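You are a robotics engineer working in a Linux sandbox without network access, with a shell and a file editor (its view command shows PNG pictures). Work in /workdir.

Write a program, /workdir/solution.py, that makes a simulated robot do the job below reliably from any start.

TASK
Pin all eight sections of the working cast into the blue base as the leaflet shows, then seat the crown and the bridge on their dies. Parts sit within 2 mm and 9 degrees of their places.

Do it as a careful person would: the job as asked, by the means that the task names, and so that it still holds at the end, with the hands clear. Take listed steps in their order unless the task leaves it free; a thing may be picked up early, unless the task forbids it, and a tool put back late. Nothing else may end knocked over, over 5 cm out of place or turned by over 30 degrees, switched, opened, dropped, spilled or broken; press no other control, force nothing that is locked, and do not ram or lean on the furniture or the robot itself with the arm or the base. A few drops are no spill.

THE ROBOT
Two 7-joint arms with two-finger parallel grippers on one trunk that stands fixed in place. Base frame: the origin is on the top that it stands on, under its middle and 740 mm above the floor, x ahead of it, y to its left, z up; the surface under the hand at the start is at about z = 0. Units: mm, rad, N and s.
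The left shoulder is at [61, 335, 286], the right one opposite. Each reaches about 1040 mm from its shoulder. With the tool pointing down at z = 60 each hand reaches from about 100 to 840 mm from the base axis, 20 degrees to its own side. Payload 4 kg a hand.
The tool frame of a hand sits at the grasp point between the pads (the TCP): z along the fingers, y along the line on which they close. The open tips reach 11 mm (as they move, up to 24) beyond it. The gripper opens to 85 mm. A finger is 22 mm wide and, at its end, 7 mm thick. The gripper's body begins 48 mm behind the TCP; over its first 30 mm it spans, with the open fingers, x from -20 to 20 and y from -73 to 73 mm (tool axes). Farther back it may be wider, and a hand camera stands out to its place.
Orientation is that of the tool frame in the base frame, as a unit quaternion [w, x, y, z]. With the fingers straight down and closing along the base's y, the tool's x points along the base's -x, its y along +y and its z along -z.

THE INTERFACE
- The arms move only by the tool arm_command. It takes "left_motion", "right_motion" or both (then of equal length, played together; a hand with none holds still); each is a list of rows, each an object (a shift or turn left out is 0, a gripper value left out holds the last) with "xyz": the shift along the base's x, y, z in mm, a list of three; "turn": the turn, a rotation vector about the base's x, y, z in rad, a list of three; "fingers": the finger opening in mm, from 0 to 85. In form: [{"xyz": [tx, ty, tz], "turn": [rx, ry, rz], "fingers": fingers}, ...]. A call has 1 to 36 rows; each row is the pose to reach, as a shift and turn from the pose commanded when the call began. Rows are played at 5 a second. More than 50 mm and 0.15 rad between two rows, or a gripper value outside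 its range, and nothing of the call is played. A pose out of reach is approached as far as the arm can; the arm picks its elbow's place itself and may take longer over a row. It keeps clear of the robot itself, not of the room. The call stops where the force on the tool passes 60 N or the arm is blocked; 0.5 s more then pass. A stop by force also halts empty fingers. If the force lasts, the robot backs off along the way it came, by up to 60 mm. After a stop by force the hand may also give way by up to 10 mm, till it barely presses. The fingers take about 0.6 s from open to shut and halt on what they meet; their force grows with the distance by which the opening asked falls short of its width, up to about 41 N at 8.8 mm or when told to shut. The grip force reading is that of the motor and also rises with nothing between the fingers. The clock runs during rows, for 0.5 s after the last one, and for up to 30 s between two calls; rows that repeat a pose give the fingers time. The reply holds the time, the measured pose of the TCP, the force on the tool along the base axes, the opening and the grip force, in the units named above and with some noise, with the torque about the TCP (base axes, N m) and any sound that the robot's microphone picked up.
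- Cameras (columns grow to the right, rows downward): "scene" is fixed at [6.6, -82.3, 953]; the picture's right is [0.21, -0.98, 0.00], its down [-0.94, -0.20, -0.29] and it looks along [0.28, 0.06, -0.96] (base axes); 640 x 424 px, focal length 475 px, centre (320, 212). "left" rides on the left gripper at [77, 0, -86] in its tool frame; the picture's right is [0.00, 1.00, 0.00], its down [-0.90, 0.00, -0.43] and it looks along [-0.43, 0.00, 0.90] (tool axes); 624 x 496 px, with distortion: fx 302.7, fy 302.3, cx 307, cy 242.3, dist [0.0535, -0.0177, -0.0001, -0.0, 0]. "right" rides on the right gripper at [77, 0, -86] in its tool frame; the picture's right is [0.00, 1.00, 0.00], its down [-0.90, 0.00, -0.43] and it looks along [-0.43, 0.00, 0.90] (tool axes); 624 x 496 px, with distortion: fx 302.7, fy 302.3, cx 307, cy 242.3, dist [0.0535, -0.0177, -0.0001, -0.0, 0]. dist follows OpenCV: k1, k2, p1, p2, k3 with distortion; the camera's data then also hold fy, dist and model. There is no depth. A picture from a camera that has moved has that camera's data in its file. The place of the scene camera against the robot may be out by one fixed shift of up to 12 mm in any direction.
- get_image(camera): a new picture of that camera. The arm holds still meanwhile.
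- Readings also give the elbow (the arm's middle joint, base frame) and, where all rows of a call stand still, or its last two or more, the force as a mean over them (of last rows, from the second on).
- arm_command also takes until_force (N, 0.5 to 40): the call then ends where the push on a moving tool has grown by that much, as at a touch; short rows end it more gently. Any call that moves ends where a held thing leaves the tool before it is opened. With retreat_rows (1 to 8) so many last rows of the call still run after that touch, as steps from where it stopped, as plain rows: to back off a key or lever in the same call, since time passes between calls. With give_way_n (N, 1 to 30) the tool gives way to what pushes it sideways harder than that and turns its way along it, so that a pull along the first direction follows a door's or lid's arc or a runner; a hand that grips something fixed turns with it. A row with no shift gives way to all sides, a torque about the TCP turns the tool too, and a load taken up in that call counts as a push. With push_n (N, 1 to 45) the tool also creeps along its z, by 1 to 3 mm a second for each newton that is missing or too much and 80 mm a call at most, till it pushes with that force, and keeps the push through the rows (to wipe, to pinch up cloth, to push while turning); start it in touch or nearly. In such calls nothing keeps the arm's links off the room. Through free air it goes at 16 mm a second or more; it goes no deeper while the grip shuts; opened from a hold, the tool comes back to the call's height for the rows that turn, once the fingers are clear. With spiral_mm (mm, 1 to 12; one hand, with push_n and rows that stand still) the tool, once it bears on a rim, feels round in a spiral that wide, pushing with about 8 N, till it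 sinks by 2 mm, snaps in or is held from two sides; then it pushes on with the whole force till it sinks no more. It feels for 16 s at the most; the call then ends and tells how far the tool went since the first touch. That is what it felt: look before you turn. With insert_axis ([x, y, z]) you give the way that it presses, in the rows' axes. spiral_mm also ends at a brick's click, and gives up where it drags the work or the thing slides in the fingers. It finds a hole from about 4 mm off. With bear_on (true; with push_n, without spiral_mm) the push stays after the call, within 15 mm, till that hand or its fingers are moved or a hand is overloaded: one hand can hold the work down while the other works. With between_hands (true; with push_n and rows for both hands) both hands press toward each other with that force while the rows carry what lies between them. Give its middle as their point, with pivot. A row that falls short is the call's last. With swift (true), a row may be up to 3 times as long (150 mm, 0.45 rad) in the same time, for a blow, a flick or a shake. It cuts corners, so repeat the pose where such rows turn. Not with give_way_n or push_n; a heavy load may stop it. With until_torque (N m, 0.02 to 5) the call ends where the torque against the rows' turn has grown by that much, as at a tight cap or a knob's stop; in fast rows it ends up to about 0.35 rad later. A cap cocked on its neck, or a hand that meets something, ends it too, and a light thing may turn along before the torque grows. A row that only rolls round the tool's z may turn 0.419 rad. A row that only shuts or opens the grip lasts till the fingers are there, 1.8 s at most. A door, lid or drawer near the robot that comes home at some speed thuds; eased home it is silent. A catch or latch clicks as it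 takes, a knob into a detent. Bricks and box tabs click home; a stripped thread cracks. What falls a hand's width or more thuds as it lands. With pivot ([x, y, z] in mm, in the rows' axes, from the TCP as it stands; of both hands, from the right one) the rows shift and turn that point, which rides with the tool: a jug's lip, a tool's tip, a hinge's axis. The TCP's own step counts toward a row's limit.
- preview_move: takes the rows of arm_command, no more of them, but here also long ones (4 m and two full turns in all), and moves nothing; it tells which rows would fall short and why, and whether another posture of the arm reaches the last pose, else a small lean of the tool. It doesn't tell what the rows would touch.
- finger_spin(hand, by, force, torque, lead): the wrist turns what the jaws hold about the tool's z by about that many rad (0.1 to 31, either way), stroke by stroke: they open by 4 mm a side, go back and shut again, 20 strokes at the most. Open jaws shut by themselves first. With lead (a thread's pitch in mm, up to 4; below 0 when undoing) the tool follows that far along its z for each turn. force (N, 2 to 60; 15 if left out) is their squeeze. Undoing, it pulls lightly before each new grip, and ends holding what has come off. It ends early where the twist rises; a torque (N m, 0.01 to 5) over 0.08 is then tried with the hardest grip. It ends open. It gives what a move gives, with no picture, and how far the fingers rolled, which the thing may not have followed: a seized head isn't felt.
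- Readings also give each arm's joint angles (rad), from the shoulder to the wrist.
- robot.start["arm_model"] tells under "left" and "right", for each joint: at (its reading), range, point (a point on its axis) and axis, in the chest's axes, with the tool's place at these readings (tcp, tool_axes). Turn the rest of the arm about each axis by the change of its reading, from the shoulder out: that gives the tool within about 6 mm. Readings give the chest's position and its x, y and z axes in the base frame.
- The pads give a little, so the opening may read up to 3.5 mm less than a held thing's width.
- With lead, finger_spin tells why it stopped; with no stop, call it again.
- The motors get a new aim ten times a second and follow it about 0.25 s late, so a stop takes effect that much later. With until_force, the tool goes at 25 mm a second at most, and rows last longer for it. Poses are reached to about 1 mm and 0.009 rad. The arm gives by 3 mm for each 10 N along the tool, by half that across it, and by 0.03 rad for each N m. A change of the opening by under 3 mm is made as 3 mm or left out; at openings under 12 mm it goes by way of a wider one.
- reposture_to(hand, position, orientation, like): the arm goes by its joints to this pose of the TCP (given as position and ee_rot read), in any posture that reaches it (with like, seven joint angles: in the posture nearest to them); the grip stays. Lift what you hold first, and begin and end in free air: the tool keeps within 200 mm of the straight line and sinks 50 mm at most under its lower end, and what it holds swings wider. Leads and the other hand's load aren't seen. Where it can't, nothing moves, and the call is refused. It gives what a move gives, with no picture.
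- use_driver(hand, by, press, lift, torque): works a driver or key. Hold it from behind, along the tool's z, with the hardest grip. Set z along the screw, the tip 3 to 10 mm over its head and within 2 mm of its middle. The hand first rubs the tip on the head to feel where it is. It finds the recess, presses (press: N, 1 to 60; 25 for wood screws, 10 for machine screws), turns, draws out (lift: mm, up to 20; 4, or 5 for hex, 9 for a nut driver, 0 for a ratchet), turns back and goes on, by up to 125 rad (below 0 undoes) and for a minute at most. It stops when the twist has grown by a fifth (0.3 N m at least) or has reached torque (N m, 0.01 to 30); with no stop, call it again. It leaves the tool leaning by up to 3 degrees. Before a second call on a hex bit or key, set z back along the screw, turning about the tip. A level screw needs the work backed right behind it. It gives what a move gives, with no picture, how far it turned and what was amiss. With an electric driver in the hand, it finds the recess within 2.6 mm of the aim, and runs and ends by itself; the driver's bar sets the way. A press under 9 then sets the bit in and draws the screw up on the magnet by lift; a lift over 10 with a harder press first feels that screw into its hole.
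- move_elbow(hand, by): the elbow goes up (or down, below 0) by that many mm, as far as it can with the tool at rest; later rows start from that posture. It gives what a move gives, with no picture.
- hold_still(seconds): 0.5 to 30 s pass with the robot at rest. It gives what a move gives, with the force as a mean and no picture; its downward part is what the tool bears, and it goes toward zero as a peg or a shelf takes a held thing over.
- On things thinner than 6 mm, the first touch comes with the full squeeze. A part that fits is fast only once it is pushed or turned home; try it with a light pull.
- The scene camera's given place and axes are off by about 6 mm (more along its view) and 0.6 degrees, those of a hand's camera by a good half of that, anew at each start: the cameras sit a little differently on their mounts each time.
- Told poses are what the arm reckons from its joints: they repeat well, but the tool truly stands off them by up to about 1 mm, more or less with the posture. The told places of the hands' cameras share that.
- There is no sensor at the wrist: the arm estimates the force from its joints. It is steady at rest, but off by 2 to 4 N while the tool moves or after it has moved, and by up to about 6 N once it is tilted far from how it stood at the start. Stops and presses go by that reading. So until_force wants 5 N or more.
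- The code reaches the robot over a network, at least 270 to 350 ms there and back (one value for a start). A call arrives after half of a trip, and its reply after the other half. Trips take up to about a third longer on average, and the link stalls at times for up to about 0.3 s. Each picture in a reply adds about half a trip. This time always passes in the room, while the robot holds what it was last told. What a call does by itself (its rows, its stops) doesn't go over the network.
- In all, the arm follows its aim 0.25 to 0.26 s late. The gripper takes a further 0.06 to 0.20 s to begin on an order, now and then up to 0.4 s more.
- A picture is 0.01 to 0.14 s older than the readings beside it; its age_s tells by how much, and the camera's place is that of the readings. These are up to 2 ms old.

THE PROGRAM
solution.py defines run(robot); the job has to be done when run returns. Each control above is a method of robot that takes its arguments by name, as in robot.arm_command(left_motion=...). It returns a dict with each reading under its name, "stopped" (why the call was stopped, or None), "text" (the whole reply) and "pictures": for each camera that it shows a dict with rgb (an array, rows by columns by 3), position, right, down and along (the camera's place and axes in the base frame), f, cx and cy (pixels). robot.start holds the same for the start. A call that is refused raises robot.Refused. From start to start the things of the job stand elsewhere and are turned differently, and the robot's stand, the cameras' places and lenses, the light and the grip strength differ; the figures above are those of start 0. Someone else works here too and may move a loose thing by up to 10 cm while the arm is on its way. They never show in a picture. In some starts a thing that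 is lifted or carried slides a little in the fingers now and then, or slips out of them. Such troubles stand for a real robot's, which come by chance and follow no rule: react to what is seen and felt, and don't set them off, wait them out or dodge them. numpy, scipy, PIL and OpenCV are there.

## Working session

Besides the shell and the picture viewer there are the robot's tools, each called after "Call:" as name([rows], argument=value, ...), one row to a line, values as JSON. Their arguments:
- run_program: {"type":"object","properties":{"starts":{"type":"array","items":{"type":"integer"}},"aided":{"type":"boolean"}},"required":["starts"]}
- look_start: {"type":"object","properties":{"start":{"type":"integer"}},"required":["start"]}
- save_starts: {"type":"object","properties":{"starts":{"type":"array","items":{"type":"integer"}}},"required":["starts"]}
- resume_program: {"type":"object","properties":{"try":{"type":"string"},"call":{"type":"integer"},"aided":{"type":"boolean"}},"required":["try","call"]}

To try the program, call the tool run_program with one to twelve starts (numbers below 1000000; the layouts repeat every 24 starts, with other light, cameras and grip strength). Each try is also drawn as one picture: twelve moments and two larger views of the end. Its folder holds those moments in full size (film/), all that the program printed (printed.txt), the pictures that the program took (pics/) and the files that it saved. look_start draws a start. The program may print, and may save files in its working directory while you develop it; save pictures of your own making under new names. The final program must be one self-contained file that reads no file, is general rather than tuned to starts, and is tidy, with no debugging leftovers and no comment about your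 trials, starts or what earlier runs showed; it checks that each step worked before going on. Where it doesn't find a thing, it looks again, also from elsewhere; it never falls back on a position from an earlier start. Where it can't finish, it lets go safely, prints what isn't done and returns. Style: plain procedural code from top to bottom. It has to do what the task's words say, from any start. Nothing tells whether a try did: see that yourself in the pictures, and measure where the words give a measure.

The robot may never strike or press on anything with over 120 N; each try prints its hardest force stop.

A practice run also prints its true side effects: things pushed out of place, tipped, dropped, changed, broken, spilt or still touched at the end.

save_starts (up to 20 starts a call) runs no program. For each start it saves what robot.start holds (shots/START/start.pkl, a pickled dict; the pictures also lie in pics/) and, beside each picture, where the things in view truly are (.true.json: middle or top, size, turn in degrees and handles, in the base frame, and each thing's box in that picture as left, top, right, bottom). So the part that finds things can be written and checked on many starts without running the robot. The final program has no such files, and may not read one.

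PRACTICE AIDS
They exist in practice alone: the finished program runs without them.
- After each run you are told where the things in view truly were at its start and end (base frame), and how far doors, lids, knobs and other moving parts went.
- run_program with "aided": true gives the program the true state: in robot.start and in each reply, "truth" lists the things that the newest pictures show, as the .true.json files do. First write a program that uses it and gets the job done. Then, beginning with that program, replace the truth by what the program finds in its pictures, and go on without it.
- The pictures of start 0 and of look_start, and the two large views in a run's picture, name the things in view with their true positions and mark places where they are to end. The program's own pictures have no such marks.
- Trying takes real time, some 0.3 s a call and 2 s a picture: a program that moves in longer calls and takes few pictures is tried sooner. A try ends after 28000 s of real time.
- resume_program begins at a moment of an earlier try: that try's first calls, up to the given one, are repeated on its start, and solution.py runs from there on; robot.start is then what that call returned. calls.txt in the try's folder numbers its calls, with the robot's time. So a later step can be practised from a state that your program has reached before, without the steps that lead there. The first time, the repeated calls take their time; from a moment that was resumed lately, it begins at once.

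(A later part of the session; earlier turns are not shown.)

```bash
cd /workdir && cat src/d_motion.py src/e_job.py
```

```text
# ---------------------------------------------------------------- the arms

HANDS = 'left', 'right'
SIDE = {'left': 1, 'right': -1}
DOWN = np.diag([-1.0, 1, -1, 1])
CARRY = 136  # at this height a hand and its load clear the cast
HIGH = 380  # above everything on the table

# Balls (x, y, z, radius) in the tool's frame: those that cover the hand behind its fingertips,
# and the fuller ones that the robot keeps clear of itself.
HAND_BALLS = np.array([(0, 24, -25, 17), (0, -24, -25, 17), (0, 38, -62, 26), (0, -38, -62, 26),
                       (0, 0, -100, 42), (-45, 0, -105, 26), (82, 0, -98, 24), (62, 0, -160, 36),
                       (0, 0, -160, 46), (0, 0, -230, 50), (0, 0, -310, 60)], float)
GUARD_BALLS = np.array([(0, 32, -36, 47), (0, -32, -36, 47), (0, 0, -91, 44), (-46, 0, -109, 21), (87, 0, -95, 16),
                        (52, 0, -156, 47), (0, 0, -154, 47), (0, 0, -231, 36), (0, 0, -328, 41)], float)


def robot_rods(hand):
    """Rods (one end, other end, radius) for the camera mast, the arms' columns and the other, parked arm."""
    other = -330 * SIDE[hand]
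    rods = [((-3, 0, 39), (-181, 0, 948), 23), ((60, other, 286), (105, 1.2 * other, 700), 63)]
    for y in 330, -330:
        rods += [((60, y, 0), (60, y, 150), 41), ((60, y, 190), (60, y, 286), 64)]
    return rods


def tool(hand):
    """The measured pose of a hand."""
    pose = shift(*state.reply[hand + '_position'])
    pose[:3, :3] = Rotation.from_quat(np.roll(state.reply[hand + '_ee_rot'], -1)).as_matrix()
    return pose


def finger_gap(hand):
    return state.reply[hand + '_finger_gap']


def forward(hand, joints):
    """The tool's pose at these joint angles, with a point on each joint's axis and its direction."""
    model, chain = state.model[hand], shift(*state.chest)
    points, axes = [], []
    for angle, rest, point, axis in zip(joints, model['at'], np.array(model['point']), np.array(model['axis'])):
        points.append(moved(chain, point))
        axes.append(chain[:3, :3] @ axis)
        chain = chain @ shift(*point) @ turn(*axis * (angle - rest)) @ shift(*-point)
    end = shift(*model['tcp'])
    end[:3, :3] = np.transpose(model['tool_axes'])
    return chain @ end, np.array(points), np.array(axes)


def solve_arm(hand, goal):
    """Joint angles that reach a pose with the elbow straight up, or None."""
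    upper, fore = 421.0, 314.5
    wrist = moved(goal, (0, 0, -309.5)) - (60, 330 * SIDE[hand], 286)
    span = np.linalg.norm(wrist)
    bend = (span ** 2 - upper ** 2 - fore ** 2) / (2 * upper * fore)
    if abs(bend) > 0.99:
        return None
    elbow = np.arccos(bend)
    shoulder = np.arccos(wrist[2] / span) - np.arctan2(fore * np.sin(elbow), upper + fore * bend)
    joints = np.array([-SIDE[hand] * np.arctan2(wrist[1], wrist[0]), shoulder, 0, elbow, 0,
                       np.pi - shoulder - elbow, 0])
    pose, _, axes = forward(hand, joints)
    joints[6] = yaw_of(inverse(pose) @ goal) * np.sign(axes[6] @ pose[:3, 2])
    for _ in range(30):
        pose, points, axes = forward(hand, joints)
        miss = np.r_[(goal - pose)[:3, 3] / 300, rotation_vector(goal @ inverse(pose))]
        if np.linalg.norm(miss) < 1e-3:
            return wrapped(joints)
        slopes = np.vstack([np.cross(axes, pose[:3, 3] - points).T / 300, axes.T]) * (1, 1, 0, 1, 1, 1, 1)
        step = slopes.T @ np.linalg.solve(slopes @ slopes.T + 1e-4 * np.eye(6), miss)
        joints = joints + step * min(1, 0.5 / np.abs(step).max())
    return None


def map_obstacles(without=None):
    """Gathers points on all that stands on the work place, for the tests of clearance."""
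    points = [moved(state.place[name], SKIN[name]) for name in SKIN]
    points += [moved(home(part, name), part.skin) for name in SKIN for part in parts_on(name) if part is not without]
    state.obstacles = KDTree(np.vstack(points))


def clearance(hand, pose):
    """How far the hand, behind its fingertips, stays from the things and from the robot itself."""
    balls = moved(pose, HAND_BALLS[:, :3])
    on_leaflet = moved(inverse(state.place['leaflet']), balls)
    off_leaflet = np.max([on_leaflet @ (0, -np.cos(LEAFLET_LEAN), np.sin(LEAFLET_LEAN)),
                          np.abs(on_leaflet[:, 0]) - 210, balls[:, 2] - 255], 0) - 15
    off_things = state.obstacles.query(balls, distance_upper_bound=80)[0]
    room = np.min([balls[:, 2] - 2, off_leaflet, off_things - 2] - HAND_BALLS[:, 3])
    balls = moved(pose, GUARD_BALLS[:, :3])
    for one, other, radius in robot_rods(hand):
        rod = np.subtract(other, one)
        nearest = one + np.clip((balls - one) @ rod / (rod @ rod), 0, 1)[:, None] * rod
        room = min(room, np.min(np.linalg.norm(balls - nearest, axis=1) - radius - GUARD_BALLS[:, 3]))
    return room


def strain(hand, path):
    """How near a path comes to obstacles and joint limits: 0 is easy, infinity impossible."""
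    worst, before = 0.0, None
    limits = np.array(state.model[hand]['range'])
    for pose in path:
        room = clearance(hand, pose)
        joints = solve_arm(hand, pose) if room > 0 else None
        if joints is None or (before is not None and np.abs(joints - before).max() > 2):
            return np.inf
        spare = np.minimum(joints - limits[:, 0], limits[:, 1] - joints)
        if spare.min() < 0.015:
            return np.inf
        tight = [1 - room / 12, 1 - spare[6] / 0.7, 1 - spare.min() / 0.06, 1 - joints[3] / 0.6]
        worst, before = max(worst, np.maximum(tight, 0).sum()), joints
    return worst


def heading(pose):
    """The turn of the line on which the fingers close."""
    return np.arctan2(pose[1, 1], pose[0, 1])


def route(hand, start, goal):
    """The easiest way up, across and down from one pose to another: its strain and its poses."""
    best = np.inf, None
    short = wrapped(heading(goal) - heading(start))
    for z in CARRY, 200, 260:
        for swing in short, short - 2 * np.pi * np.sign(short):
            first = at_height(start, max(z, min(start[2, 3], goal[2, 3])))
            last = at_height(goal, first[2, 3])
            last[:3, :3] = turn(z=-swing)[:3, :3] @ last[:3, :3]
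            path = [start]
            for share in np.linspace(0, 1, 3 + int(abs(swing) / 0.8 + distance(first, last) / 120)):
                path.append(between(first, last, share))
                path[-1][:3, :3] = turn(z=share * swing)[:3, :3] @ path[-1][:3, :3]
            cost = strain(hand, path + [goal]) + (z - CARRY) / 200
            if cost < best[0]:
                best = cost, path[1:] + [goal]
            if best[0] < 0.3:
                return best
    return best


def as_row(start, pose, gap=None):
    row = {'xyz': (pose - start)[:3, 3].tolist(), 'turn': rotation_vector(pose @ inverse(start)).tolist()}
    return row if gap is None else dict(row, fingers=float(gap))


def send(hand, poses, gap=None, **options):
    """Plays poses as one call. Gives why the call stopped early, or None."""
    rows = [as_row(state.aim[hand], pose, gap) for pose in poses]
    state.reply = state.robot.arm_command(**{hand + '_motion': rows}, **options)
    state.aim[hand] = poses[-1]
    trace_move(hand, poses[-1])
    return state.reply['stopped']


def steps_to(start, goal, step):
    count = max(distance(start, goal) / step, angle(start, goal) / 0.14)
    return [between(start, goal, share) for share in np.linspace(0, 1, 2 + int(count))[1:]]


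def move(hand, path, step=40):
    """Moves through free air along a list of poses. Tells whether the hand got there."""
    poses = [state.aim[hand]]
    for pose in path:
        if not np.allclose(pose, poses[-1], atol=0.005):
            poses += steps_to(poses[-1], pose, step)
    poses = poses[1:] + [path[-1]]
    stopped = None
    while poses and not stopped:
        stopped, poses = send(hand, poses[:21]), poses[21:]
    miss = distance(tool(hand), path[-1])
    # Small misses are the joints' play and average out; large ones mean that the aim has changed.
    state.aim[hand] = tool(hand) if stopped or miss > 1.5 else between(path[-1], tool(hand), 0.3)
    return not stopped and miss < 6 and angle(tool(hand), path[-1]) < 0.04


def lower(hand, goal, force=7, step=2.0):
    """Goes down to a pose but stops at a touch. Gives the height that is left."""
    poses = steps_to(state.aim[hand], goal, max(step, distance(state.aim[hand], goal) / 34))
    if send(hand, poses, until_force=force):
        state.aim[hand] = at_height(goal, tool(hand)[2, 3])
    return tool(hand)[2, 3] - goal[2, 3]


def fingers(hand, gap):
    if abs(gap - state.asked[hand]) > 0.1:
        state.asked[hand] = gap
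        send(hand, [state.aim[hand]], gap)


def holding(hand):
    return finger_gap(hand) > state.asked[hand] + 1.3


def in_reach(hand, path, gap=None):
    """Asks the robot whether it can follow a path from where the hand is."""
    rows = [as_row(state.aim[hand], pose, gap) for pose in path]
    text = state.robot.preview_move(**{hand + '_motion': rows})['text']
    trace('preview', text[:200] if 'fall short' in text else 'ok')
    return 'fall short' not in text


def aloft(hand, pose):
    """An upright pose above everything, as nearly over a given one as the arm reaches."""
    shoulder = np.array([60, 330 * SIDE[hand]])
    out = pose[:2, 3] - shoulder
    place = shoulder + out * np.clip(np.linalg.norm(out), 220, 520) / np.linalg.norm(out)
    return level(*place, max(HIGH, pose[2, 3]), heading(pose) - np.pi / 2) @ DOWN


def swing_to(hand, goal):
    """Lifts the hand above everything, takes it across by its joints and lets it down to a pose."""
    if tool(hand)[2, 3] < HIGH - 30:
        here = state.aim[hand]
        move(hand, [at_height(here, max(CARRY, here[2, 3])), aloft(hand, here)])
    over = aloft(hand, goal)
    joints = solve_arm(hand, over)
    if joints is None or tool(hand)[2, 3] < HIGH - 45:
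        return False
    try:
        state.reply = state.robot.reposture_to(
            hand=hand, position=over[:3, 3].tolist(), like=joints.tolist(),
            orientation=np.roll(Rotation.from_matrix(over[:3, :3]).as_quat(), 1).tolist())
    except state.robot.Refused as why:
        trace('refused', hand, over[:3, 3], why)
        return False
    arrived = not state.reply['stopped'] and distance(tool(hand), over) < 6
    state.aim[hand] = over if arrived else tool(hand)
    trace_move(hand, over)
    path = [at_height(goal, max(CARRY, goal[2, 3])), goal]
    return arrived and (np.allclose(goal, over) or (in_reach(hand, path) and move(hand, path)))


def park(hand):
    if SIDE[hand] * tool(hand)[1, 3] < 600:
        swing_to(hand, shift(280, 660 * SIDE[hand], HIGH) @ DOWN)


def travel(hand, goal, onward=(), gap=None):
    """Takes a hand to a pose from which it can follow an onward path, with the other hand out of the way."""
    park('left' if hand == 'right' else 'right')
    if state.aim[hand][2, 3] < HIGH - 30 or distance(state.aim[hand], aloft(hand, goal)) < 100:
        path = route(hand, state.aim[hand], goal)[1]
        if path and in_reach(hand, path + list(onward), gap) and move(hand, path):
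            return True
    return swing_to(hand, goal) and (not onward or in_reach(hand, onward, gap))


# ---------------------------------------------------------------- the survey

def survey():
    """Finds the base, the leaflet and both holders from high up. Tells whether it did."""
    views = []
    order = HANDS if tool('left')[1, 3] + tool('right')[1, 3] < 0 else HANDS[::-1]
    for x, y in (250, 170), (300, 330), (220, 150):
        for hand in order:
            over = shift(x, y * SIDE[hand], 420)
            if swing_to(hand, over @ DOWN):
                for lean in 0, 0.35:
                    move(hand, [over @ turn(y=lean) @ DOWN])
                    views.append(look(hand))
        if not views:
            continue
        found = {'base': search(views, base_pattern(), doubt=180), 'leaflet': search(views, leaflet_pattern())}
        holders = {name: search(views, holder_pattern(name)) for name in HOLDERS}
        surer, other = sorted(holders, key=lambda name: -holders[name][0])
        found[surer] = holders[surer]
        found[other] = search(views, holder_pattern(other), avoid=[holders[surer][1]])
        trace('survey', {k: (round(float(s), 2), p[:2, 3].round(), round(np.degrees(yaw_of(p)))) for k, (s, p) in found.items()})
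        if min(score for score, _ in found.values()) > 0.4:
            state.place = {name: pose for name, (_, pose) in found.items()}
            state.place['base'] = at_height(state.place['base'], BASE_TOP)
            return True
    return False


def calibrate(hand):
    """Views the base from all round to learn how the hand's camera sits. Tells whether it worked."""
    for z in CARRY, 180, 230:
        if hand in state.camera_fix:
            break
        poses = [at_height(state.place['base'], z) @ turn(z=yaw) @ DOWN for yaw in np.radians(np.arange(0, 360, 30))]
        poses = sorted((pose for pose in poses if strain(hand, [pose]) < 0.7), key=lambda p: solve_arm(hand, p)[6])
        if len(poses) < 4:
            continue
        poses = [poses[n] for n in np.linspace(0, len(poses) - 1, 4).round().astype(int)]
        fingers(hand, 85)
        views = [look(hand) for pose in [shift(z=110) @ poses[0]] + poses if travel(hand, pose)]
        result = fit_camera(views)
        trace('calibration', hand, result and (result[0], result[1][:3, 3], np.degrees(yaw_of(result[1])), result[2]))
        if result and result[2] < 0.25:
            state.camera_fix[hand], state.place['base'] = result[:2]
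    return hand in state.camera_fix


# ---------------------------------------------------------------- choosing a grip

PLAY = 8  # the fingers open by this much more than a part's width
ASIDES = np.arange(-9, 9.1, 0.75)


def finger_depths(frame, middle, width):
    """How far along a frame's z open fingers can go before they touch, for each shift along its x."""
    near = state.obstacles.data[state.obstacles.query_ball_point(frame[:3, 3], 60)]
    table = np.c_[frame[:2, 3] + lattice(45, 45, 1.5), np.full(61 ** 2, 0.5)]
    x, y, z = moved(inverse(frame), np.vstack([near, table])).T
    out = np.abs(y - middle) - width / 2
    # The soft pads slide a little way past what they only brush; the fingers' backs slope outward.
    z = np.where(out > -0.3, z + 3 * np.maximum(1 - out, 0) + 2 * np.maximum(out - PLAY / 2 - 8, 0), np.inf)
    return np.array([z[np.abs(x - aside) < 11.6].min(initial=np.inf) for aside in ASIDES])


def best_grip(part, frame, source, target):
    """The best place for the pads when the tool is turned like a frame of the part, or None.

    Where neighbours stop the fingers, the part is let go above its target and drops home.
    """
    points = moved(inverse(frame), part.skin)
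    middle, width, _ = pinch(points)
    widest = points[np.abs(points[:, 1] - middle) > width / 2 - 0.25]
    deepest = np.minimum(finger_depths(source @ frame, middle, width) - 2, widest[:, 2].max() + 1)
    best = None
    for drop in np.linspace(0, part.reach - 2.6, 4):
        depths = finger_depths(shift(z=drop) @ target @ frame, middle, width) - (0 if drop else 1.5)
        for aside, depth in zip(ASIDES, np.minimum(deepest, depths)):
            y, span, area = pinch(points, aside, depth)
            if area > 10 and abs(span - width) < 0.5:
                cost = 12 / np.sqrt(area) + 0.7 * drop / part.reach + 0.015 * abs(aside)
                if best is None or cost < best.cost:
                    best = SimpleNamespace(cost=cost, width=span, drop=drop,
                                           grip=frame @ shift(aside, y, depth - tip_reach(span)))
    return best


def plans(part, source, target):
    """Ways to carry a part from one pose to another, easiest first."""
    map_obstacles(without=part)
    grips = []
    for across in 0, 1:
        for tilt in np.radians(np.arange(-64, 65, 8)):
            frame = part.middle @ turn(z=across * np.pi / 2) @ turn(y=tilt) @ DOWN
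            leans = np.arccos([-(pose @ frame)[2, 2].clip(-1, 1) for pose in (source, target)])
            grip = best_grip(part, frame, source, target) if leans.max() < 1.25 else None
            if grip:
                grip.cost += 2 * np.linalg.norm(leans) + across
                grips.append(grip)
    found = []
    for grip in sorted(grips, key=lambda grip: grip.cost):
        if len(found) >= 4 and grip.cost > min(plan.cost for plan in found):
            break
        for hand in HANDS:
            for pose in grip.grip, grip.grip @ turn(z=np.pi):
                if np.isfinite(strain(hand, [source @ pose]) + strain(hand, [target @ pose])):
                    cost, path = route(hand, source @ pose, shift(z=grip.drop) @ target @ pose)
                    if path:
                        found.append(SimpleNamespace(cost=grip.cost + cost + 0.6 * (hand != state.busy), hand=hand,
                                                     grip=pose, width=grip.width, drop=grip.drop, path=path))
    return sorted(found, key=lambda plan: plan.cost)
```

```bash
cd /workdir && cat src/f_job.py src/z_dev.py build.py off.py
```

```text
# ---------------------------------------------------------------- moving one part

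def sight(hand, name):
    """Measures where the base or a holder stands; if it doesn't show, looks again from higher up."""
    return locate(look(hand), name) or (move(hand, [aloft(hand, state.aim[hand])]) and locate(look(hand), name))


def pick(part, plan, source):
    """Grips a part and lifts it out. Gives its pose in the tool's frame, or None."""
    hand, origin = plan.hand, state.where[part.name]
    for gap, rise in (70, 36), (plan.width + PLAY, 0):
        fingers(hand, gap)
        if not sight(hand, origin) or distance(source, home(part, origin)) > 15:
            return None
        source = home(part, origin)
        fingers(hand, plan.width + PLAY)
        move(hand, [at_height(source @ plan.grip, state.aim[hand][2, 3] - 5)])
        if lower(hand, shift(z=rise) @ source @ plan.grip, step=5) > 1.5:
            return None
    state.where[part.name] = None
    fingers(hand, plan.width + 2)
    fingers(hand, plan.width - 3.4)
    if state.reply[hand + '_grasp_force'] < 10 and finger_gap(hand) > plan.width - 2.8:
        fingers(hand, max(plan.width - 6.5, 0))
    if not holding(hand):
        return None
    held = inverse(plan.grip)
    held[[0, 2], 3] = (inverse(tool(hand)) @ source)[[0, 2], 3]
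    move(hand, [shift(z=16) @ state.aim[hand]], step=8)
    return held


def carry(hand, goal):
    """Takes a held part to a pose. Tells whether it got there, still held."""
    for _ in range(3):
        here = state.aim[hand]
        over_it = distance(here, at_height(goal, here[2, 3])) < 3 and angle(here, goal) < 0.15
        path = [goal] if over_it else route(hand, here, goal)[1]
        arrived = bool(path) and move(hand, path)
        if arrived or not holding(hand):
            break
    return arrived and holding(hand)


def show_held(part, hand, held, name):
    """Takes a picture of a held part, if the arm allows with the bare middle of the base behind it."""
    pose = state.aim[hand]
    eye, middle = (pose @ state.mount[hand])[:3, 3], moved(pose @ held, part.skin.mean(0))
    behind = eye + (middle - eye) * (eye[2] - BASE_TOP) / (eye[2] - middle[2])
    step = (state.place['base'][:3, 3] - behind) * (1, 1, 0)
    for share in (1, 0.5) if name == 'base' and np.linalg.norm(step) < 90 else ():
        goal = shift(*share * step) @ pose
        if np.isfinite(strain(hand, [goal])) and in_reach(hand, [goal, pose]):
            move(hand, [goal])
            break
    return look(hand)


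def feel_depth(part, hand, held):
    """Touches a free spot of the base with a held part to learn how deep it sits in the fingers."""
    pose = state.aim[hand]
    points = moved(pose @ held, np.vstack(part.bodies + part.pins))
    lowest = points[points[:, 2].argmin()]
    feet = points[points[:, 2] < lowest[2] + 1.5]
    tips = moved(pose, box((0, 0, tip_reach(finger_gap(hand))), (22, finger_gap(hand) + 16, 0)))
    base = state.place['base']
    standing = KDTree(np.vstack([moved(home(other, 'base'), other.skin)[:, :2] for other in parts_on('base')]
                                + [base[:2, 3] + (200, 0)]))
    holes = KDTree(moved(base, list(HOLES.values()))[:, :2])
    best = 1.5, None
    for spot in moved(base, np.c_[lattice(24, 30, 3), np.zeros(17 * 21)]):
        step = (spot - feet.mean(0)) * (1, 1, 0)
        room = min(standing.query((np.vstack([points, tips]) + step)[:, :2])[0].min(),
                   holes.query((feet + step)[:, :2])[0].min() - 3,
                   *[cv2.pointPolygonTest(BASE_RIM, tuple(foot[:2]), True) for foot in moved(inverse(base), feet + step)])
        if room > best[0]:
            best = room, step
    if best[1] is not None:
        touch = shift(*best[1][:2], base[2, 3] - lowest[2]) @ pose
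        if in_reach(hand, [at_height(touch, pose[2, 3]), touch]) and move(hand, [at_height(touch, pose[2, 3])]):
            lower(hand, shift(z=8) @ touch, step=4)
            extra = lower(hand, shift(z=-7) @ touch, force=6, step=0.7) - 7
            trace('felt', round(extra, 1))
            if abs(extra) < 6:
                held = inverse(touch) @ shift(z=-extra) @ touch @ held
            move(hand, [at_height(touch, pose[2, 3]), pose])
    return held


def insert(part, hand, held, name):
    """Puts a held part into the base or into its holder and lets go. Tells whether it did."""
    for aside in (0, 0), (0.7, 0), (-0.7, 0), (0, 0), (1.4, 0), (-1.4, 0), (0, 1.2), (0, -1.2):
        if not carry(hand, shift(z=44) @ home(part, name) @ inverse(held)):
            return False
        view = show_held(part, hand, held, name)
        seen = fit_held(view, part, held, 0.05)
        locate(view, name, [moved(view.tool @ seen, body) for body in part.bodies])
        if name == 'base' and np.abs(moved(seen, part.skin) - moved(held, part.skin)).max() > 1.5:
            seen = fit_held(view, part, feel_depth(part, hand, seen), 0.05)
        held = seen
        move(hand, [at_height(home(part, name) @ inverse(held), state.aim[hand][2, 3]),
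                    shift(z=30) @ home(part, name) @ inverse(held)])
        view = look(hand)
        if not locate(view, name, [moved(view.tool @ held, body) for body in part.bodies]) or not holding(hand):
            sight(hand, name)
            continue
        goal = home(part, name) @ shift(*aside) @ inverse(held)
        move(hand, [shift(z=part.reach + 16) @ goal])
        left = lower(hand, shift(z=-2) @ goal, step=1) - 2
        trace('LEFT', part.name, aside, round(left, 1), moved(inverse(goal @ held), (tool(hand) @ held)[:3, 3]))
        if left < part.reach - 1.6 and holding(hand):
            width = finger_gap(hand)
            fingers(hand, width + 1.5)
            fingers(hand, width + 6)
            move(hand, [shift(z=44) @ goal], step=15)
            return True
        move(hand, [shift(z=44) @ goal], step=15)
    return False


def check_seat(part, hand, name):
    fingers(hand, 70)
    view = look(hand)
    locate(view, name)
    sitting(view, part, name)
    state.where[part.name] = name


def transfer(part, source, name):
    """Takes a part to the base or to its holder. Tells whether there was a way to try."""
    for plan in plans(part, source, home(part, name))[:8]:
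        hand, start = plan.hand, source @ plan.grip
        trace('plan', round(plan.cost, 2), hand, plan.grip[:3, 0], plan.grip[:3, 3], round(plan.width, 1), plan.drop)
        if calibrate(hand) and travel(hand, shift(z=100) @ start, [start] + plan.path, plan.width + PLAY):
            state.busy = hand
            held = pick(part, plan, source)
            if held is not None and insert(part, hand, held, name):
                check_seat(part, hand, name)
            elif holding(hand):
                trace('STILL HOLDING')
                if insert(part, hand, held, part.holder):
                    check_seat(part, hand, part.holder)
            else:
                trace('LOST or not picked', state.where[part.name])
                move(hand, [at_height(state.aim[hand], max(CARRY, state.aim[hand][2, 3]))])
                fingers(hand, 85)
                look(hand)
            return True
    return False


def begin(robot):
    state.robot, state.reply = robot, robot.start
    state.model, state.chest = robot.start['arm_model'], robot.start['chest position']
    state.aim = {hand: tool(hand) for hand in HANDS}
    state.asked = {hand: 85 for hand in HANDS}
    state.mount = {hand: inverse(tool(hand)) @ camera_pose(robot.start['pictures'][hand]) for hand in HANDS}
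    state.where = {part.name: part.holder for part in PARTS}
    state.camera_fix, state.busy = {}, None


def run(robot):
    begin(robot)
    if not survey():
        print('Not done: the base, the holders and the leaflet were not all found.')
        return
    map_obstacles()
    needed = []
    for part in PARTS:
        ways = plans(part, home(part, part.holder), home(part, 'base'))
        if ways:
            state.busy = ways[0].hand
            needed.append(state.busy)
    for hand in reversed(dict.fromkeys(needed)):
        calibrate(hand)
        state.busy = hand
    for part in PARTS:
        trace('=====', part.name)
        for _ in range(4):
            if state.where[part.name] != part.holder or not transfer(part, home(part, part.holder), 'base'):
                break
    move(state.busy, [shift(z=100) @ state.aim[state.busy]])
    look(state.busy)
    print('not done', [part.name for part in PARTS if state.where[part.name] != 'base'])

import pickle, traceback, time
np.set_printoptions(precision=2, suppress=True, linewidth=200)
LOG = []; SHOTS = []
def trace(*a):
    LOG.append('%6.1f ' % state.reply['clock'] + ' '.join(str(x) for x in a))
def trace_move(hand, goal):
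    r = state.reply; t = tool(hand); why = r['stopped'] or ''
    why = 'TOUCH' if 'as much as was asked' in why else why[:110]
    heard = [l for l in r['text'].split('\n') if 'heard' in l]
    trace('    mv', hand[0], t[:3, 3].round(1), (t - goal)[:3, 3].round(1), 'F', r[hand + '_force'], 'gap', r[hand + '_finger_gap'], r[hand + '_grasp_force'], why, heard or '')
_look = look
def look(hand):
    import sys
    r = state.robot.get_image(camera=hand); v = make_view(hand, r['pictures'][hand])
    SHOTS.append(dict(hand=hand, picture=r['pictures'][hand], reply={k: x for k, x in state.reply.items() if k not in ('pictures', 'truth')}, truth=r.get('truth'), by=sys._getframe(1).f_code.co_name,
                      part=getattr(sys._getframe(1).f_locals.get('part'), 'name', None), held=sys._getframe(1).f_locals.get('held'),
                      state=pickle.loads(pickle.dumps({k: x for k, x in vars(state).items() if k not in ('robot', 'reply', 'obstacles')}))))
    trace('    pic', len(SHOTS) - 1)
    return v
_run = run
def run(robot):
    t = time.process_time()
    try:
        _run(robot)
    except Exception:
        LOG.append(traceback.format_exc()); print('CRASH', traceback.format_exc()[-400:])
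    finally:
        trace('cpu', round(time.process_time() - t))
        open('log.txt', 'w').write('\n'.join(LOG) + '\n')
        pickle.dump(SHOTS, open('shots.pkl', 'wb'))
import sys,glob
dev='final' not in sys.argv
s=''.join(open(f).read() for f in sorted(glob.glob('/workdir/src/*.py')) if dev or 'z_dev' not in f)
if not dev: s=''.join(l for l in s.splitlines(True) if not l.strip().startswith(('trace(','trace_move(')))
if dev: open('/workdir/dev.py','w').write(s)
for a in sys.argv[1:]:
    if a.endswith('.py'): s+='\n'+open(a).read()
open('/workdir/solution.py','w').write(s)
from dev import *
import glob
KEY={'two-molar section':'two-molar','single molar section':'single molar','three-tooth section':'three-tooth','incisor section':'incisor','blue die':'blue-tipped','toothless section':'toothless','green die':'green-tipped','red die':'red-tipped','bridge':'bridge','crown':'crown'}
BY={p.name:p for p in PARTS}
def tr(s,name): return next((t for t in s['truth'] or [] if KEY[name] in t['name']),None)
def shots0(d): return pickle.load(open(glob.glob('/workdir/runs/'+d+'*/shots.pkl')[0] if '/' not in d else d+'/shots.pkl','rb'))
def shots(d):
    A=shots0(d)
    if 'mount' in A[0]['state']: return A
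    M={};D={}
    for hand in HANDS:
        T=[];C=[]
        for s in A:
            if s['hand']==hand: state.reply=s['reply']; T.append(tool(hand)); C.append(camera_pose(s['picture']))
        if not T: continue
        X=np.array([np.c_[t[:3,:3],np.eye(3)] for t in T]); Y=np.array([(c-t)[:3,3] for t,c in zip(T,C)])-X[:,:,:3]@[76.8,0,-86]
        x=np.linalg.lstsq(np.vstack([X.reshape(-1,6),np.eye(6)[:3]*2]),np.r_[Y.ravel(),0,0,0],rcond=None)[0]
        M[hand]=shift(*(x[:3]+[76.8,0,-86])); M[hand][:3,:3]=Rotation.from_matrix([t[:3,:3].T@c[:3,:3] for t,c in zip(T,C)]).mean().as_matrix(); D[hand]=x[3:]
    for s in A:
        s['state']['mount']=M
        for h in s['state'].get('base',{}): s['state']['base'][h]=shift(*-D[h])@s['state']['base'][h]
    return A
def view_of(s):
    vars(state).update(pickle.loads(pickle.dumps(s['state']))); state.reply=s['reply']; return make_view(s['hand'],s['picture'])
def overlay(v,items,box=None,k=3,tag=''):
    im=cv2.resize(v.rgb.astype(np.uint8),None,fx=k,fy=k,interpolation=cv2.INTER_CUBIC)
    for pts,col in items:
        for q in project(v,pts) if len(pts) else []: cv2.circle(im,tuple(((q+.5)*k-.5).round().astype(int).tolist()),1 if k>2 else 0,col,-1)
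    if box is not None:
        im=cv2.copyMakeBorder(im,600,600,600,600,cv2.BORDER_CONSTANT); x0,y0=int(box[0]*k)+600,int(box[2]*k)+600
        im=im[y0:y0+round((box[3]-box[2])*k),x0:x0+round((box[1]-box[0])*k)]
    im=np.ascontiguousarray(im[::-1,::-1]); cv2.putText(im,tag,(3,14),0,.45,(255,0,0),1); return im
def tile(t,cols,out='/workdir/v/a.png'):
    t=list(t)
    while len(t)%cols: t.append(t[0]*0)
    cv2.imwrite(out,np.vstack([np.hstack(t[i:i+cols]) for i in range(0,len(t),cols)])[:,:,::-1])
def six(p): return np.r_[p[:3,3],np.degrees(rotation_vector(p))]
```

```bash
cd /workdir && cat falls.py t5.py t18.py summ.py lg.py; ls exp; ls runs | tail -50; cat exp/drop.py
```

```text
from off import *
def load_falls():
    F=[]
    for d in ('018_start0','018_start32','018_start20','018_start39'):
        A=shots(d); cur=None; gone=[]
        for s in A:
            if not s.get('tag'): continue
            st=s['state']; name=s['tag'][1]
            if 'where' not in st:
                st['where']={p.name:(None if p.name in st['taken'] else p.holder) for p in PARTS}
                for n in HOLDERS: st['place'][n]=at_height(st['place'][n],0)
            if s['tag'][0]=='far': cur=dict(d=d,name=name,far=s,near=[],truth=tr(s,name)); F.append(cur)
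            else: cur['near'].append(s); cur['truth']=tr(s,name) or cur['truth']
    return [f for f in F if f['truth'] and f['near']]
if __name__=='__main__':
    F=load_falls(); pickle.dump(F,open('falls.pkl','wb')); T=[]
    for k,f in enumerate(F):
        t=f['truth']; print(k,f['d'][9:],f['name'],t['centre'],t['tilt'],t['yaw'],t['foot_top_z'],len(f['near']))
        for s in f['near'][:3:2]:
            v=view_of(s); c=project(v,t['centre']); T.append(overlay(v,[],(c[0]-45,c[0]+45,c[1]-45,c[1]+45),2,f"{k} {f['name'][:6]}"))
    tile(T,10)
from dev import *
import sys
L=pickle.load(open('layouts.pkl','rb'))
def setup(i):
    d=pickle.load(open(f'shots/{i}/start.pkl','rb')); state.reply=d; state.model,state.chest=d['arm_model'],d['chest position']
    lv=lambda p,z=0: level(p[0],p[1],z,np.radians(p[2]))
    state.place={'base':lv(L[i]['base'],62),'left holder':lv(L[i]['hl'],.6),'right holder':lv(L[i]['hr'],.6),'leaflet':lv(L[i]['leaf'])@shift(0,-97)}
    state.busy=None; state.where={p.name:p.holder for p in PARTS}
def one(i,v=False):
    setup(i); s=f'{i:2d} '; t=time.time()
    for p in PARTS:
        w=plans(p,home(p,p.holder),home(p,'base')); state.where[p.name]='base'
        if not w: s+='   NONE   '; continue
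        q=w[0]; state.busy=q.hand; s+=f"{q.hand[0]}{round(np.degrees(np.arcsin(q.grip[0,2]))):+3d}{'x' if abs(q.grip[0,1])>.7 else ' '}{q.cost:3.1f}  "
        if v: print(p.name,moved(q.grip,(0,0,tip_reach(q.width))),round(q.width,1),round(q.drop,1),round(q.cost,2))
    return s+str(round(time.time()-t))
if __name__=='__main__':
    import multiprocessing as mp
    one(6,True)
    print('\n'.join(mp.Pool(4).map(one,range(24))))
from t5 import *
from off import tile
T=[]
for i in range(24):
    setup(i); im=np.full((260,330,3),255,np.uint8); k=0.55
    b=state.place['base'][:2,3]; c=np.array([190,b[1]])
    px=lambda p:np.int32(np.c_[165-(np.atleast_2d(p)[:,1]-c[1])*k,130-(np.atleast_2d(p)[:,0]-c[0])*k])
    for n in HOLDERS: cv2.polylines(im,[cv2.convexHull(px(moved(state.place[n],HOLDER)))],1,(0,0,0))
    cv2.circle(im,tuple(px(b)[0].tolist()),int(56*k),(0,100,255))
    for p in PARTS: cv2.fillConvexPoly(im,cv2.convexHull(px(moved(home(p,p.holder),p.skin))),(200,150,0))
    for (x,y,r) in (0,0,40),(60,330,55),(60,-330,55): cv2.circle(im,tuple(px([x,y])[0].tolist()),int(r*k),(120,120,120),-1)
    cv2.polylines(im,[px(moved(state.place['leaflet'],[(-210,0,0),(210,0,0)]))],0,(255,0,0))
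    cv2.putText(im,str(i),(3,14),0,.5,(255,0,0)); cv2.rectangle(im,(0,0),(329,259),(200,200,200)); T.append(im)
tile(T,5)
import sys,glob,re
for d in sorted(glob.glob('/workdir/runs/'+sys.argv[1]+'*'),key=lambda d:int(d.split('start')[1])):
    try: L=open(d+'/log.txt').read().split('\n')
    except Exception as e: print(d,e); continue
    out=[]
    for l in L:
        w=l[7:]
        if w.startswith('====='): out.append(' |'+w[6:10]+':')
        elif w.startswith('plan'): out.append(w.split()[2][0])
        elif w.startswith('LEFT'): out.append(' '+re.search(r'\) (\S+)',w).group(1))
        elif w.startswith('felt'): out.append(' felt'+w[5:])
        elif w.startswith('held'):
            n=[float(x) for x in re.findall(r'-?\d+\.\d*',w)]
            if max(abs(n[0]),abs(n[2]))>1.0 or abs(n[4])>2: out.append(f' H({n[0]:.1f},{n[2]:.1f},{n[4]:.0f}°)')
        elif w.startswith('locate'):
            n=[float(x) for x in re.findall(r'-?\d+\.\d*',w)]
            if max(n[-2:])<0.55 or max(abs(n[0]),abs(n[1]))>8: out.append(f' LOC({n[0]:.0f},{n[1]:.0f};{max(n[-2:])})')
        elif w.startswith('sitting'):
            n=[float(x) for x in re.findall(r'-?\d+\.\d*',w)]
            if n[0]<0.45 or n[0]<max(n[1:])+0.03: out.append(f' SIT({n[0]},{max(n[1:])})')
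        elif w.startswith('    mv'):
            if 'left the tool' in w: out.append(' SLIP')
            elif 'limit' in w or 'blocked' in w: out.append(' FORCE')
            if 'heard' in w: out.append(' HEARD')
        elif re.match('[A-Z]{4}|refused',w) or 'Error' in l: out.append(' <'+(w if 'Error' not in l else l)[:50]+'>')
    print(d.split('_')[-1][5:],''.join(out),L[-2].split()[0],L[-2].split()[-1])
import sys,re,glob
d,a=sys.argv[1],sys.argv[2]
L=open(glob.glob('/workdir/runs/'+d+'/log.txt')[0]).read().split('\n')
i=next(n for n,l in enumerate(L) if '===== '+a in l); j=next((n for n,l in enumerate(L) if n>i and '=====' in l),len(L))
pat=sys.argv[3] if len(sys.argv)>3 else r'^(?!.*(preview ok|    mv|    pic| base \[))'
for l in L[i:j]:
    if re.search(pat,l): print(l[:int(sys.argv[4]) if len(sys.argv)>4 else 140])
begin.py
drag.py
drop.py
probe.py
resume.py
seated.py
views.py
012_start5
012_start6
012_start7
012_start8
012_start9
013_start12
013_start13
013_start14
013_start15
013_start16
013_start17
013_start18
013_start19
013_start20
013_start21
013_start22
013_start23
014_start0
015_start25
015_start30
015_start32
015_start34
015_start37
015_start38
016_start0
017_start0
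017_start6
018_start0
018_start20
018_start32
018_start39
019_start32
020_start24
020_start30
021_start24
021_start30
022_start24
023_start25
023_start26
023_start28
023_start29
023_start30
023_start31
023_start32
023_start34
023_start35
023_start36
023_start37
023_start39
024_start25
KEY={'two-molar section':'two-molar','single molar section':'single molar','three-tooth section':'three-tooth','incisor section':'incisor','blue die':'blue-tipped','toothless section':'toothless','green die':'green-tipped','red die':'red-tipped','bridge':'bridge','crown':'crown'}
def view_pose(target, yaw, tilt, z):
    R = turn(z=yaw) @ DOWN @ turn(y=tilt)
    pose = shift(0, 0, z) @ R
    cam = moved(pose, (77, 0, -86)); axis = R[:3, :3] @ (-0.33, 0, 0.94)
    hit = cam + axis * (target[2] - cam[2]) / axis[2]
    return shift(target[0] - hit[0], target[1] - hit[1], 0) @ pose
def _run(robot):
    begin(robot)
    rng = np.random.default_rng(int(abs(robot.start['left_position'][0]) * 10))
    hand = state.busy = 'left'
    calibrate(hand)
    for k in rng.permutation(10):
        part = PARTS[k]
        for cost, h, grip in [p for p in plans(part) if p[1] == hand][:2]:
            held = pick(part, hand, grip)
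            if held is None: continue
            a, b = state.aim[hand], state.place['base'] @ part.seat @ grip
            path = route(hand, a, b)[1][:-1]
            path = [at_height(p, 134) for p in path]
            fine = [p for x, y in zip(path, path[1:]) for p in steps_to(x, y, 10)]
            move(hand, fine[:1 + rng.integers(len(fine))])
            fingers(hand, 40)
            here = state.aim[hand]
            c = here[:3, 3] * (1, 1, 0)
            for z in 230,:
                travel(hand, view_pose(c, heading(here) - np.pi / 2, 0.1, z), gap=85); look(hand); SHOTS[-1]['tag'] = 'far', part.name
            t = next((t for t in SHOTS[-1]['truth'] if KEY[part.name] in t['name']), None)
            trace('FELL', part.name, c.round(), t)
            if t:
                poses = [view_pose(t['centre'], y, -0.15, max(t['centre'][2] + 55, 108)) for y in np.radians(np.arange(0, 360, 20))]
                poses = sorted((p for p in poses if strain(hand, [p]) < 0.6), key=lambda p: solve_arm(hand, p)[6])
                for n in np.linspace(0, len(poses) - 1, 3).round().astype(int) if poses else []:
                    if travel(hand, poses[n], gap=85): look(hand); SHOTS[-1]['tag'] = 'near', part.name
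            break
```

View /workdir/start0/pics/000_scene.png

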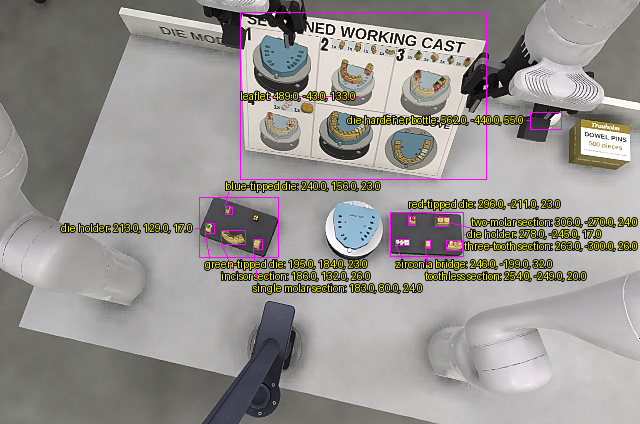

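```bash
cd /workdir && python build.py && time python t5.py && python t18.py
```

```text
two-molar section [0.28 0.03 3.48] 14.7 0.0 1.89
single molar section [-0.02  0.02  1.98] 14.6 0.0 1.07
three-tooth section [-0.33 -0.13  7.78] 15.9 0.0 3.86
incisor section [ 0.39 -4.36  1.98] 19.3 0.0 3.16
blue die [8.36 0.09 1.98] 14.7 0.0 1.8
toothless section [1.64 0.06 4.94] 14.7 5.6 2.47
green die [0.02 0.12 4.15] 14.8 5.6 2.45
red die [-1.52  0.12  4.12] 14.8 5.6 2.48
bridge [ 1.68 -0.26 16.88] 12.0 0.0 2.75
crown [ 0.73 -0.   17.74] 11.7 0.7 2.51
 0 l +0 1.4  l +0 1.1  l +0 1.6  r +0 3.3  r +0 1.8  l +0 2.5  r +0 2.4  r +0 1.9  r +8 3.2  r +0 2.5  26
 1 l +0 1.4  r +0 1.7  r +0 1.6  r +0 2.9  r-16 3.2  r +0 2.3  r-16 3.6  r +0 1.9  r +0 2.7  r -8 2.8  29
 2 l+16 2.4  l +0 1.5  l+16 2.9  l +0 2.7  l +0 1.8  l +8 3.1  l +0 1.8  l +8 2.3     NONE   l +0 2.5  30
 3 l +8 3.2  l +0 1.1     NONE   l +0 2.7  l +0 1.8     NONE   l -8 2.2  l+16 3.7     NONE   l +0 2.5  33
 4 r +0 1.4  l +0 1.9  r +0 3.1  l +0 3.3  l +0 1.8  r +0 2.5  l +0 2.4  l+16 3.0  r -8 3.6  l +0 3.1  29
 5 r -8 1.9  l +0x2.6  l+16 2.6  l +0 2.7  l +0 1.8  l +8 2.5  l +0 1.8  l +0 1.9  l +0 2.7  l +0 2.5  32
 6 l +8 1.9  l +0 1.1  l+32 3.9  l +0 3.2  l +0 1.8  l +8 2.5  r +0 2.4  l +0 2.5  l +0 2.7  l +0 2.5  29
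 7 r +0 1.4  l +0 1.7  r +0 2.7  l +0 3.3  l +0 1.8  r +0 2.5  l +0 2.6  l +8 2.3  l +8 3.0  l +0 2.5  32
 8 l+16 2.5  l +0 1.1  l +8 2.6  l +0 2.7  l +0 1.8  l +0 2.4  l +0 1.8  l +8 2.3  l +0 2.7  l +0 2.5  30
 9 l+16 2.5  l +0 1.1     NONE   l +0 2.7  l +0 1.8     NONE   l +0 1.8  l +8 2.3     NONE   l +0 2.5  30
10 r +0 1.5  r +0 1.1  r +0 2.7  l +0 3.3  l +0 1.8  l+16 3.3  l +0 1.8  l +8 2.7  l +8 3.8  l +0 2.5  33
11 r +0 1.5  l +0 1.7  r +0 3.0  l +0 3.3  l +0 1.8  r -8 2.9  l +0 2.4  l +8 2.9  r-16 4.1  r +0 2.5  26
12 l +0 1.4  l +0 1.1  l +8 2.3  l +0 2.7  l +0 1.8  l +0 2.2  l +0 1.8  l +0 1.9  l +0 2.7  l +0 2.5  27
13 r -8 1.9  r +0 1.1  l+24 3.7  l +0 2.7  l +0 1.8  l+16 2.9  l +0 1.8  l +8 2.6  l +8 3.0  l +0 2.5  26
14 l +0 1.6  l +0 1.1  l+48 5.9  l +0 2.7  l +0 1.8  l +0 2.6  l +0 1.8  l +0 1.9  l +0 2.7  l +0 2.5  32
15 r +0 1.7  l +0 1.7  r +0 2.6  l +0 3.3  l +0 1.8  l+16 2.9  l +0 1.8  r +0 2.5  l +8 3.6  l +0 2.5  30
16 r +0 1.4  l +0x4.7  l+16 2.7  l +0 3.4  l +0 1.8  r +0 2.5  l +0 2.4  l +0 1.9  l +0 2.8  l +0 2.8  31
17 l +0 2.0  l +0 1.1     NONE   l +0 2.7  l +0 1.8  l+16 3.2  l -8 2.2  l +0 1.9  l +0 2.7  l +0 2.5  23
18 l +0 1.4  r -8 2.3  r +0 1.6  r-16 3.5  l +0 2.5  l +0 1.9  r-24 4.1  r +0 1.9  r +0 2.7  l +8 3.4  29
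19 l +0 1.4  l +0 1.1  l +0 2.5  l +0 2.7  l +0 1.8  l +0 2.1  l +0 1.8  l-16 3.7  l +0 2.7  l +0 2.5  23
20 l +0 1.4  r +0 1.7  r +0 1.6  r-16 3.4  l +0 2.9  l +0 1.9  r-16 3.4  r +0 1.9  r +0 2.7  r -8 2.8  26
21 r +0 2.0  r +0 1.1  l+16 3.2  l +0 2.9  l +0 1.8  l +8 2.5  l +0 1.8  l +8 2.5  l +0 2.7  l +0 2.5  22
22 l +0 1.4  l+16 2.1  r +0 2.2  r-16 3.4  l +0 2.4  l +0 1.9  l +0 2.2  r +0 2.5  r +0 2.7  r -8 2.8  29
23 r +0 1.4  l +0 1.7  r +0 2.6  l +0 3.3  l +0 1.8  r +0 2.5  l +0 2.4  l +8 2.3  l +8 3.0  l +0 2.5  18
real	3m8.221s
user	5m52.156s
sys	0m0.288s
```

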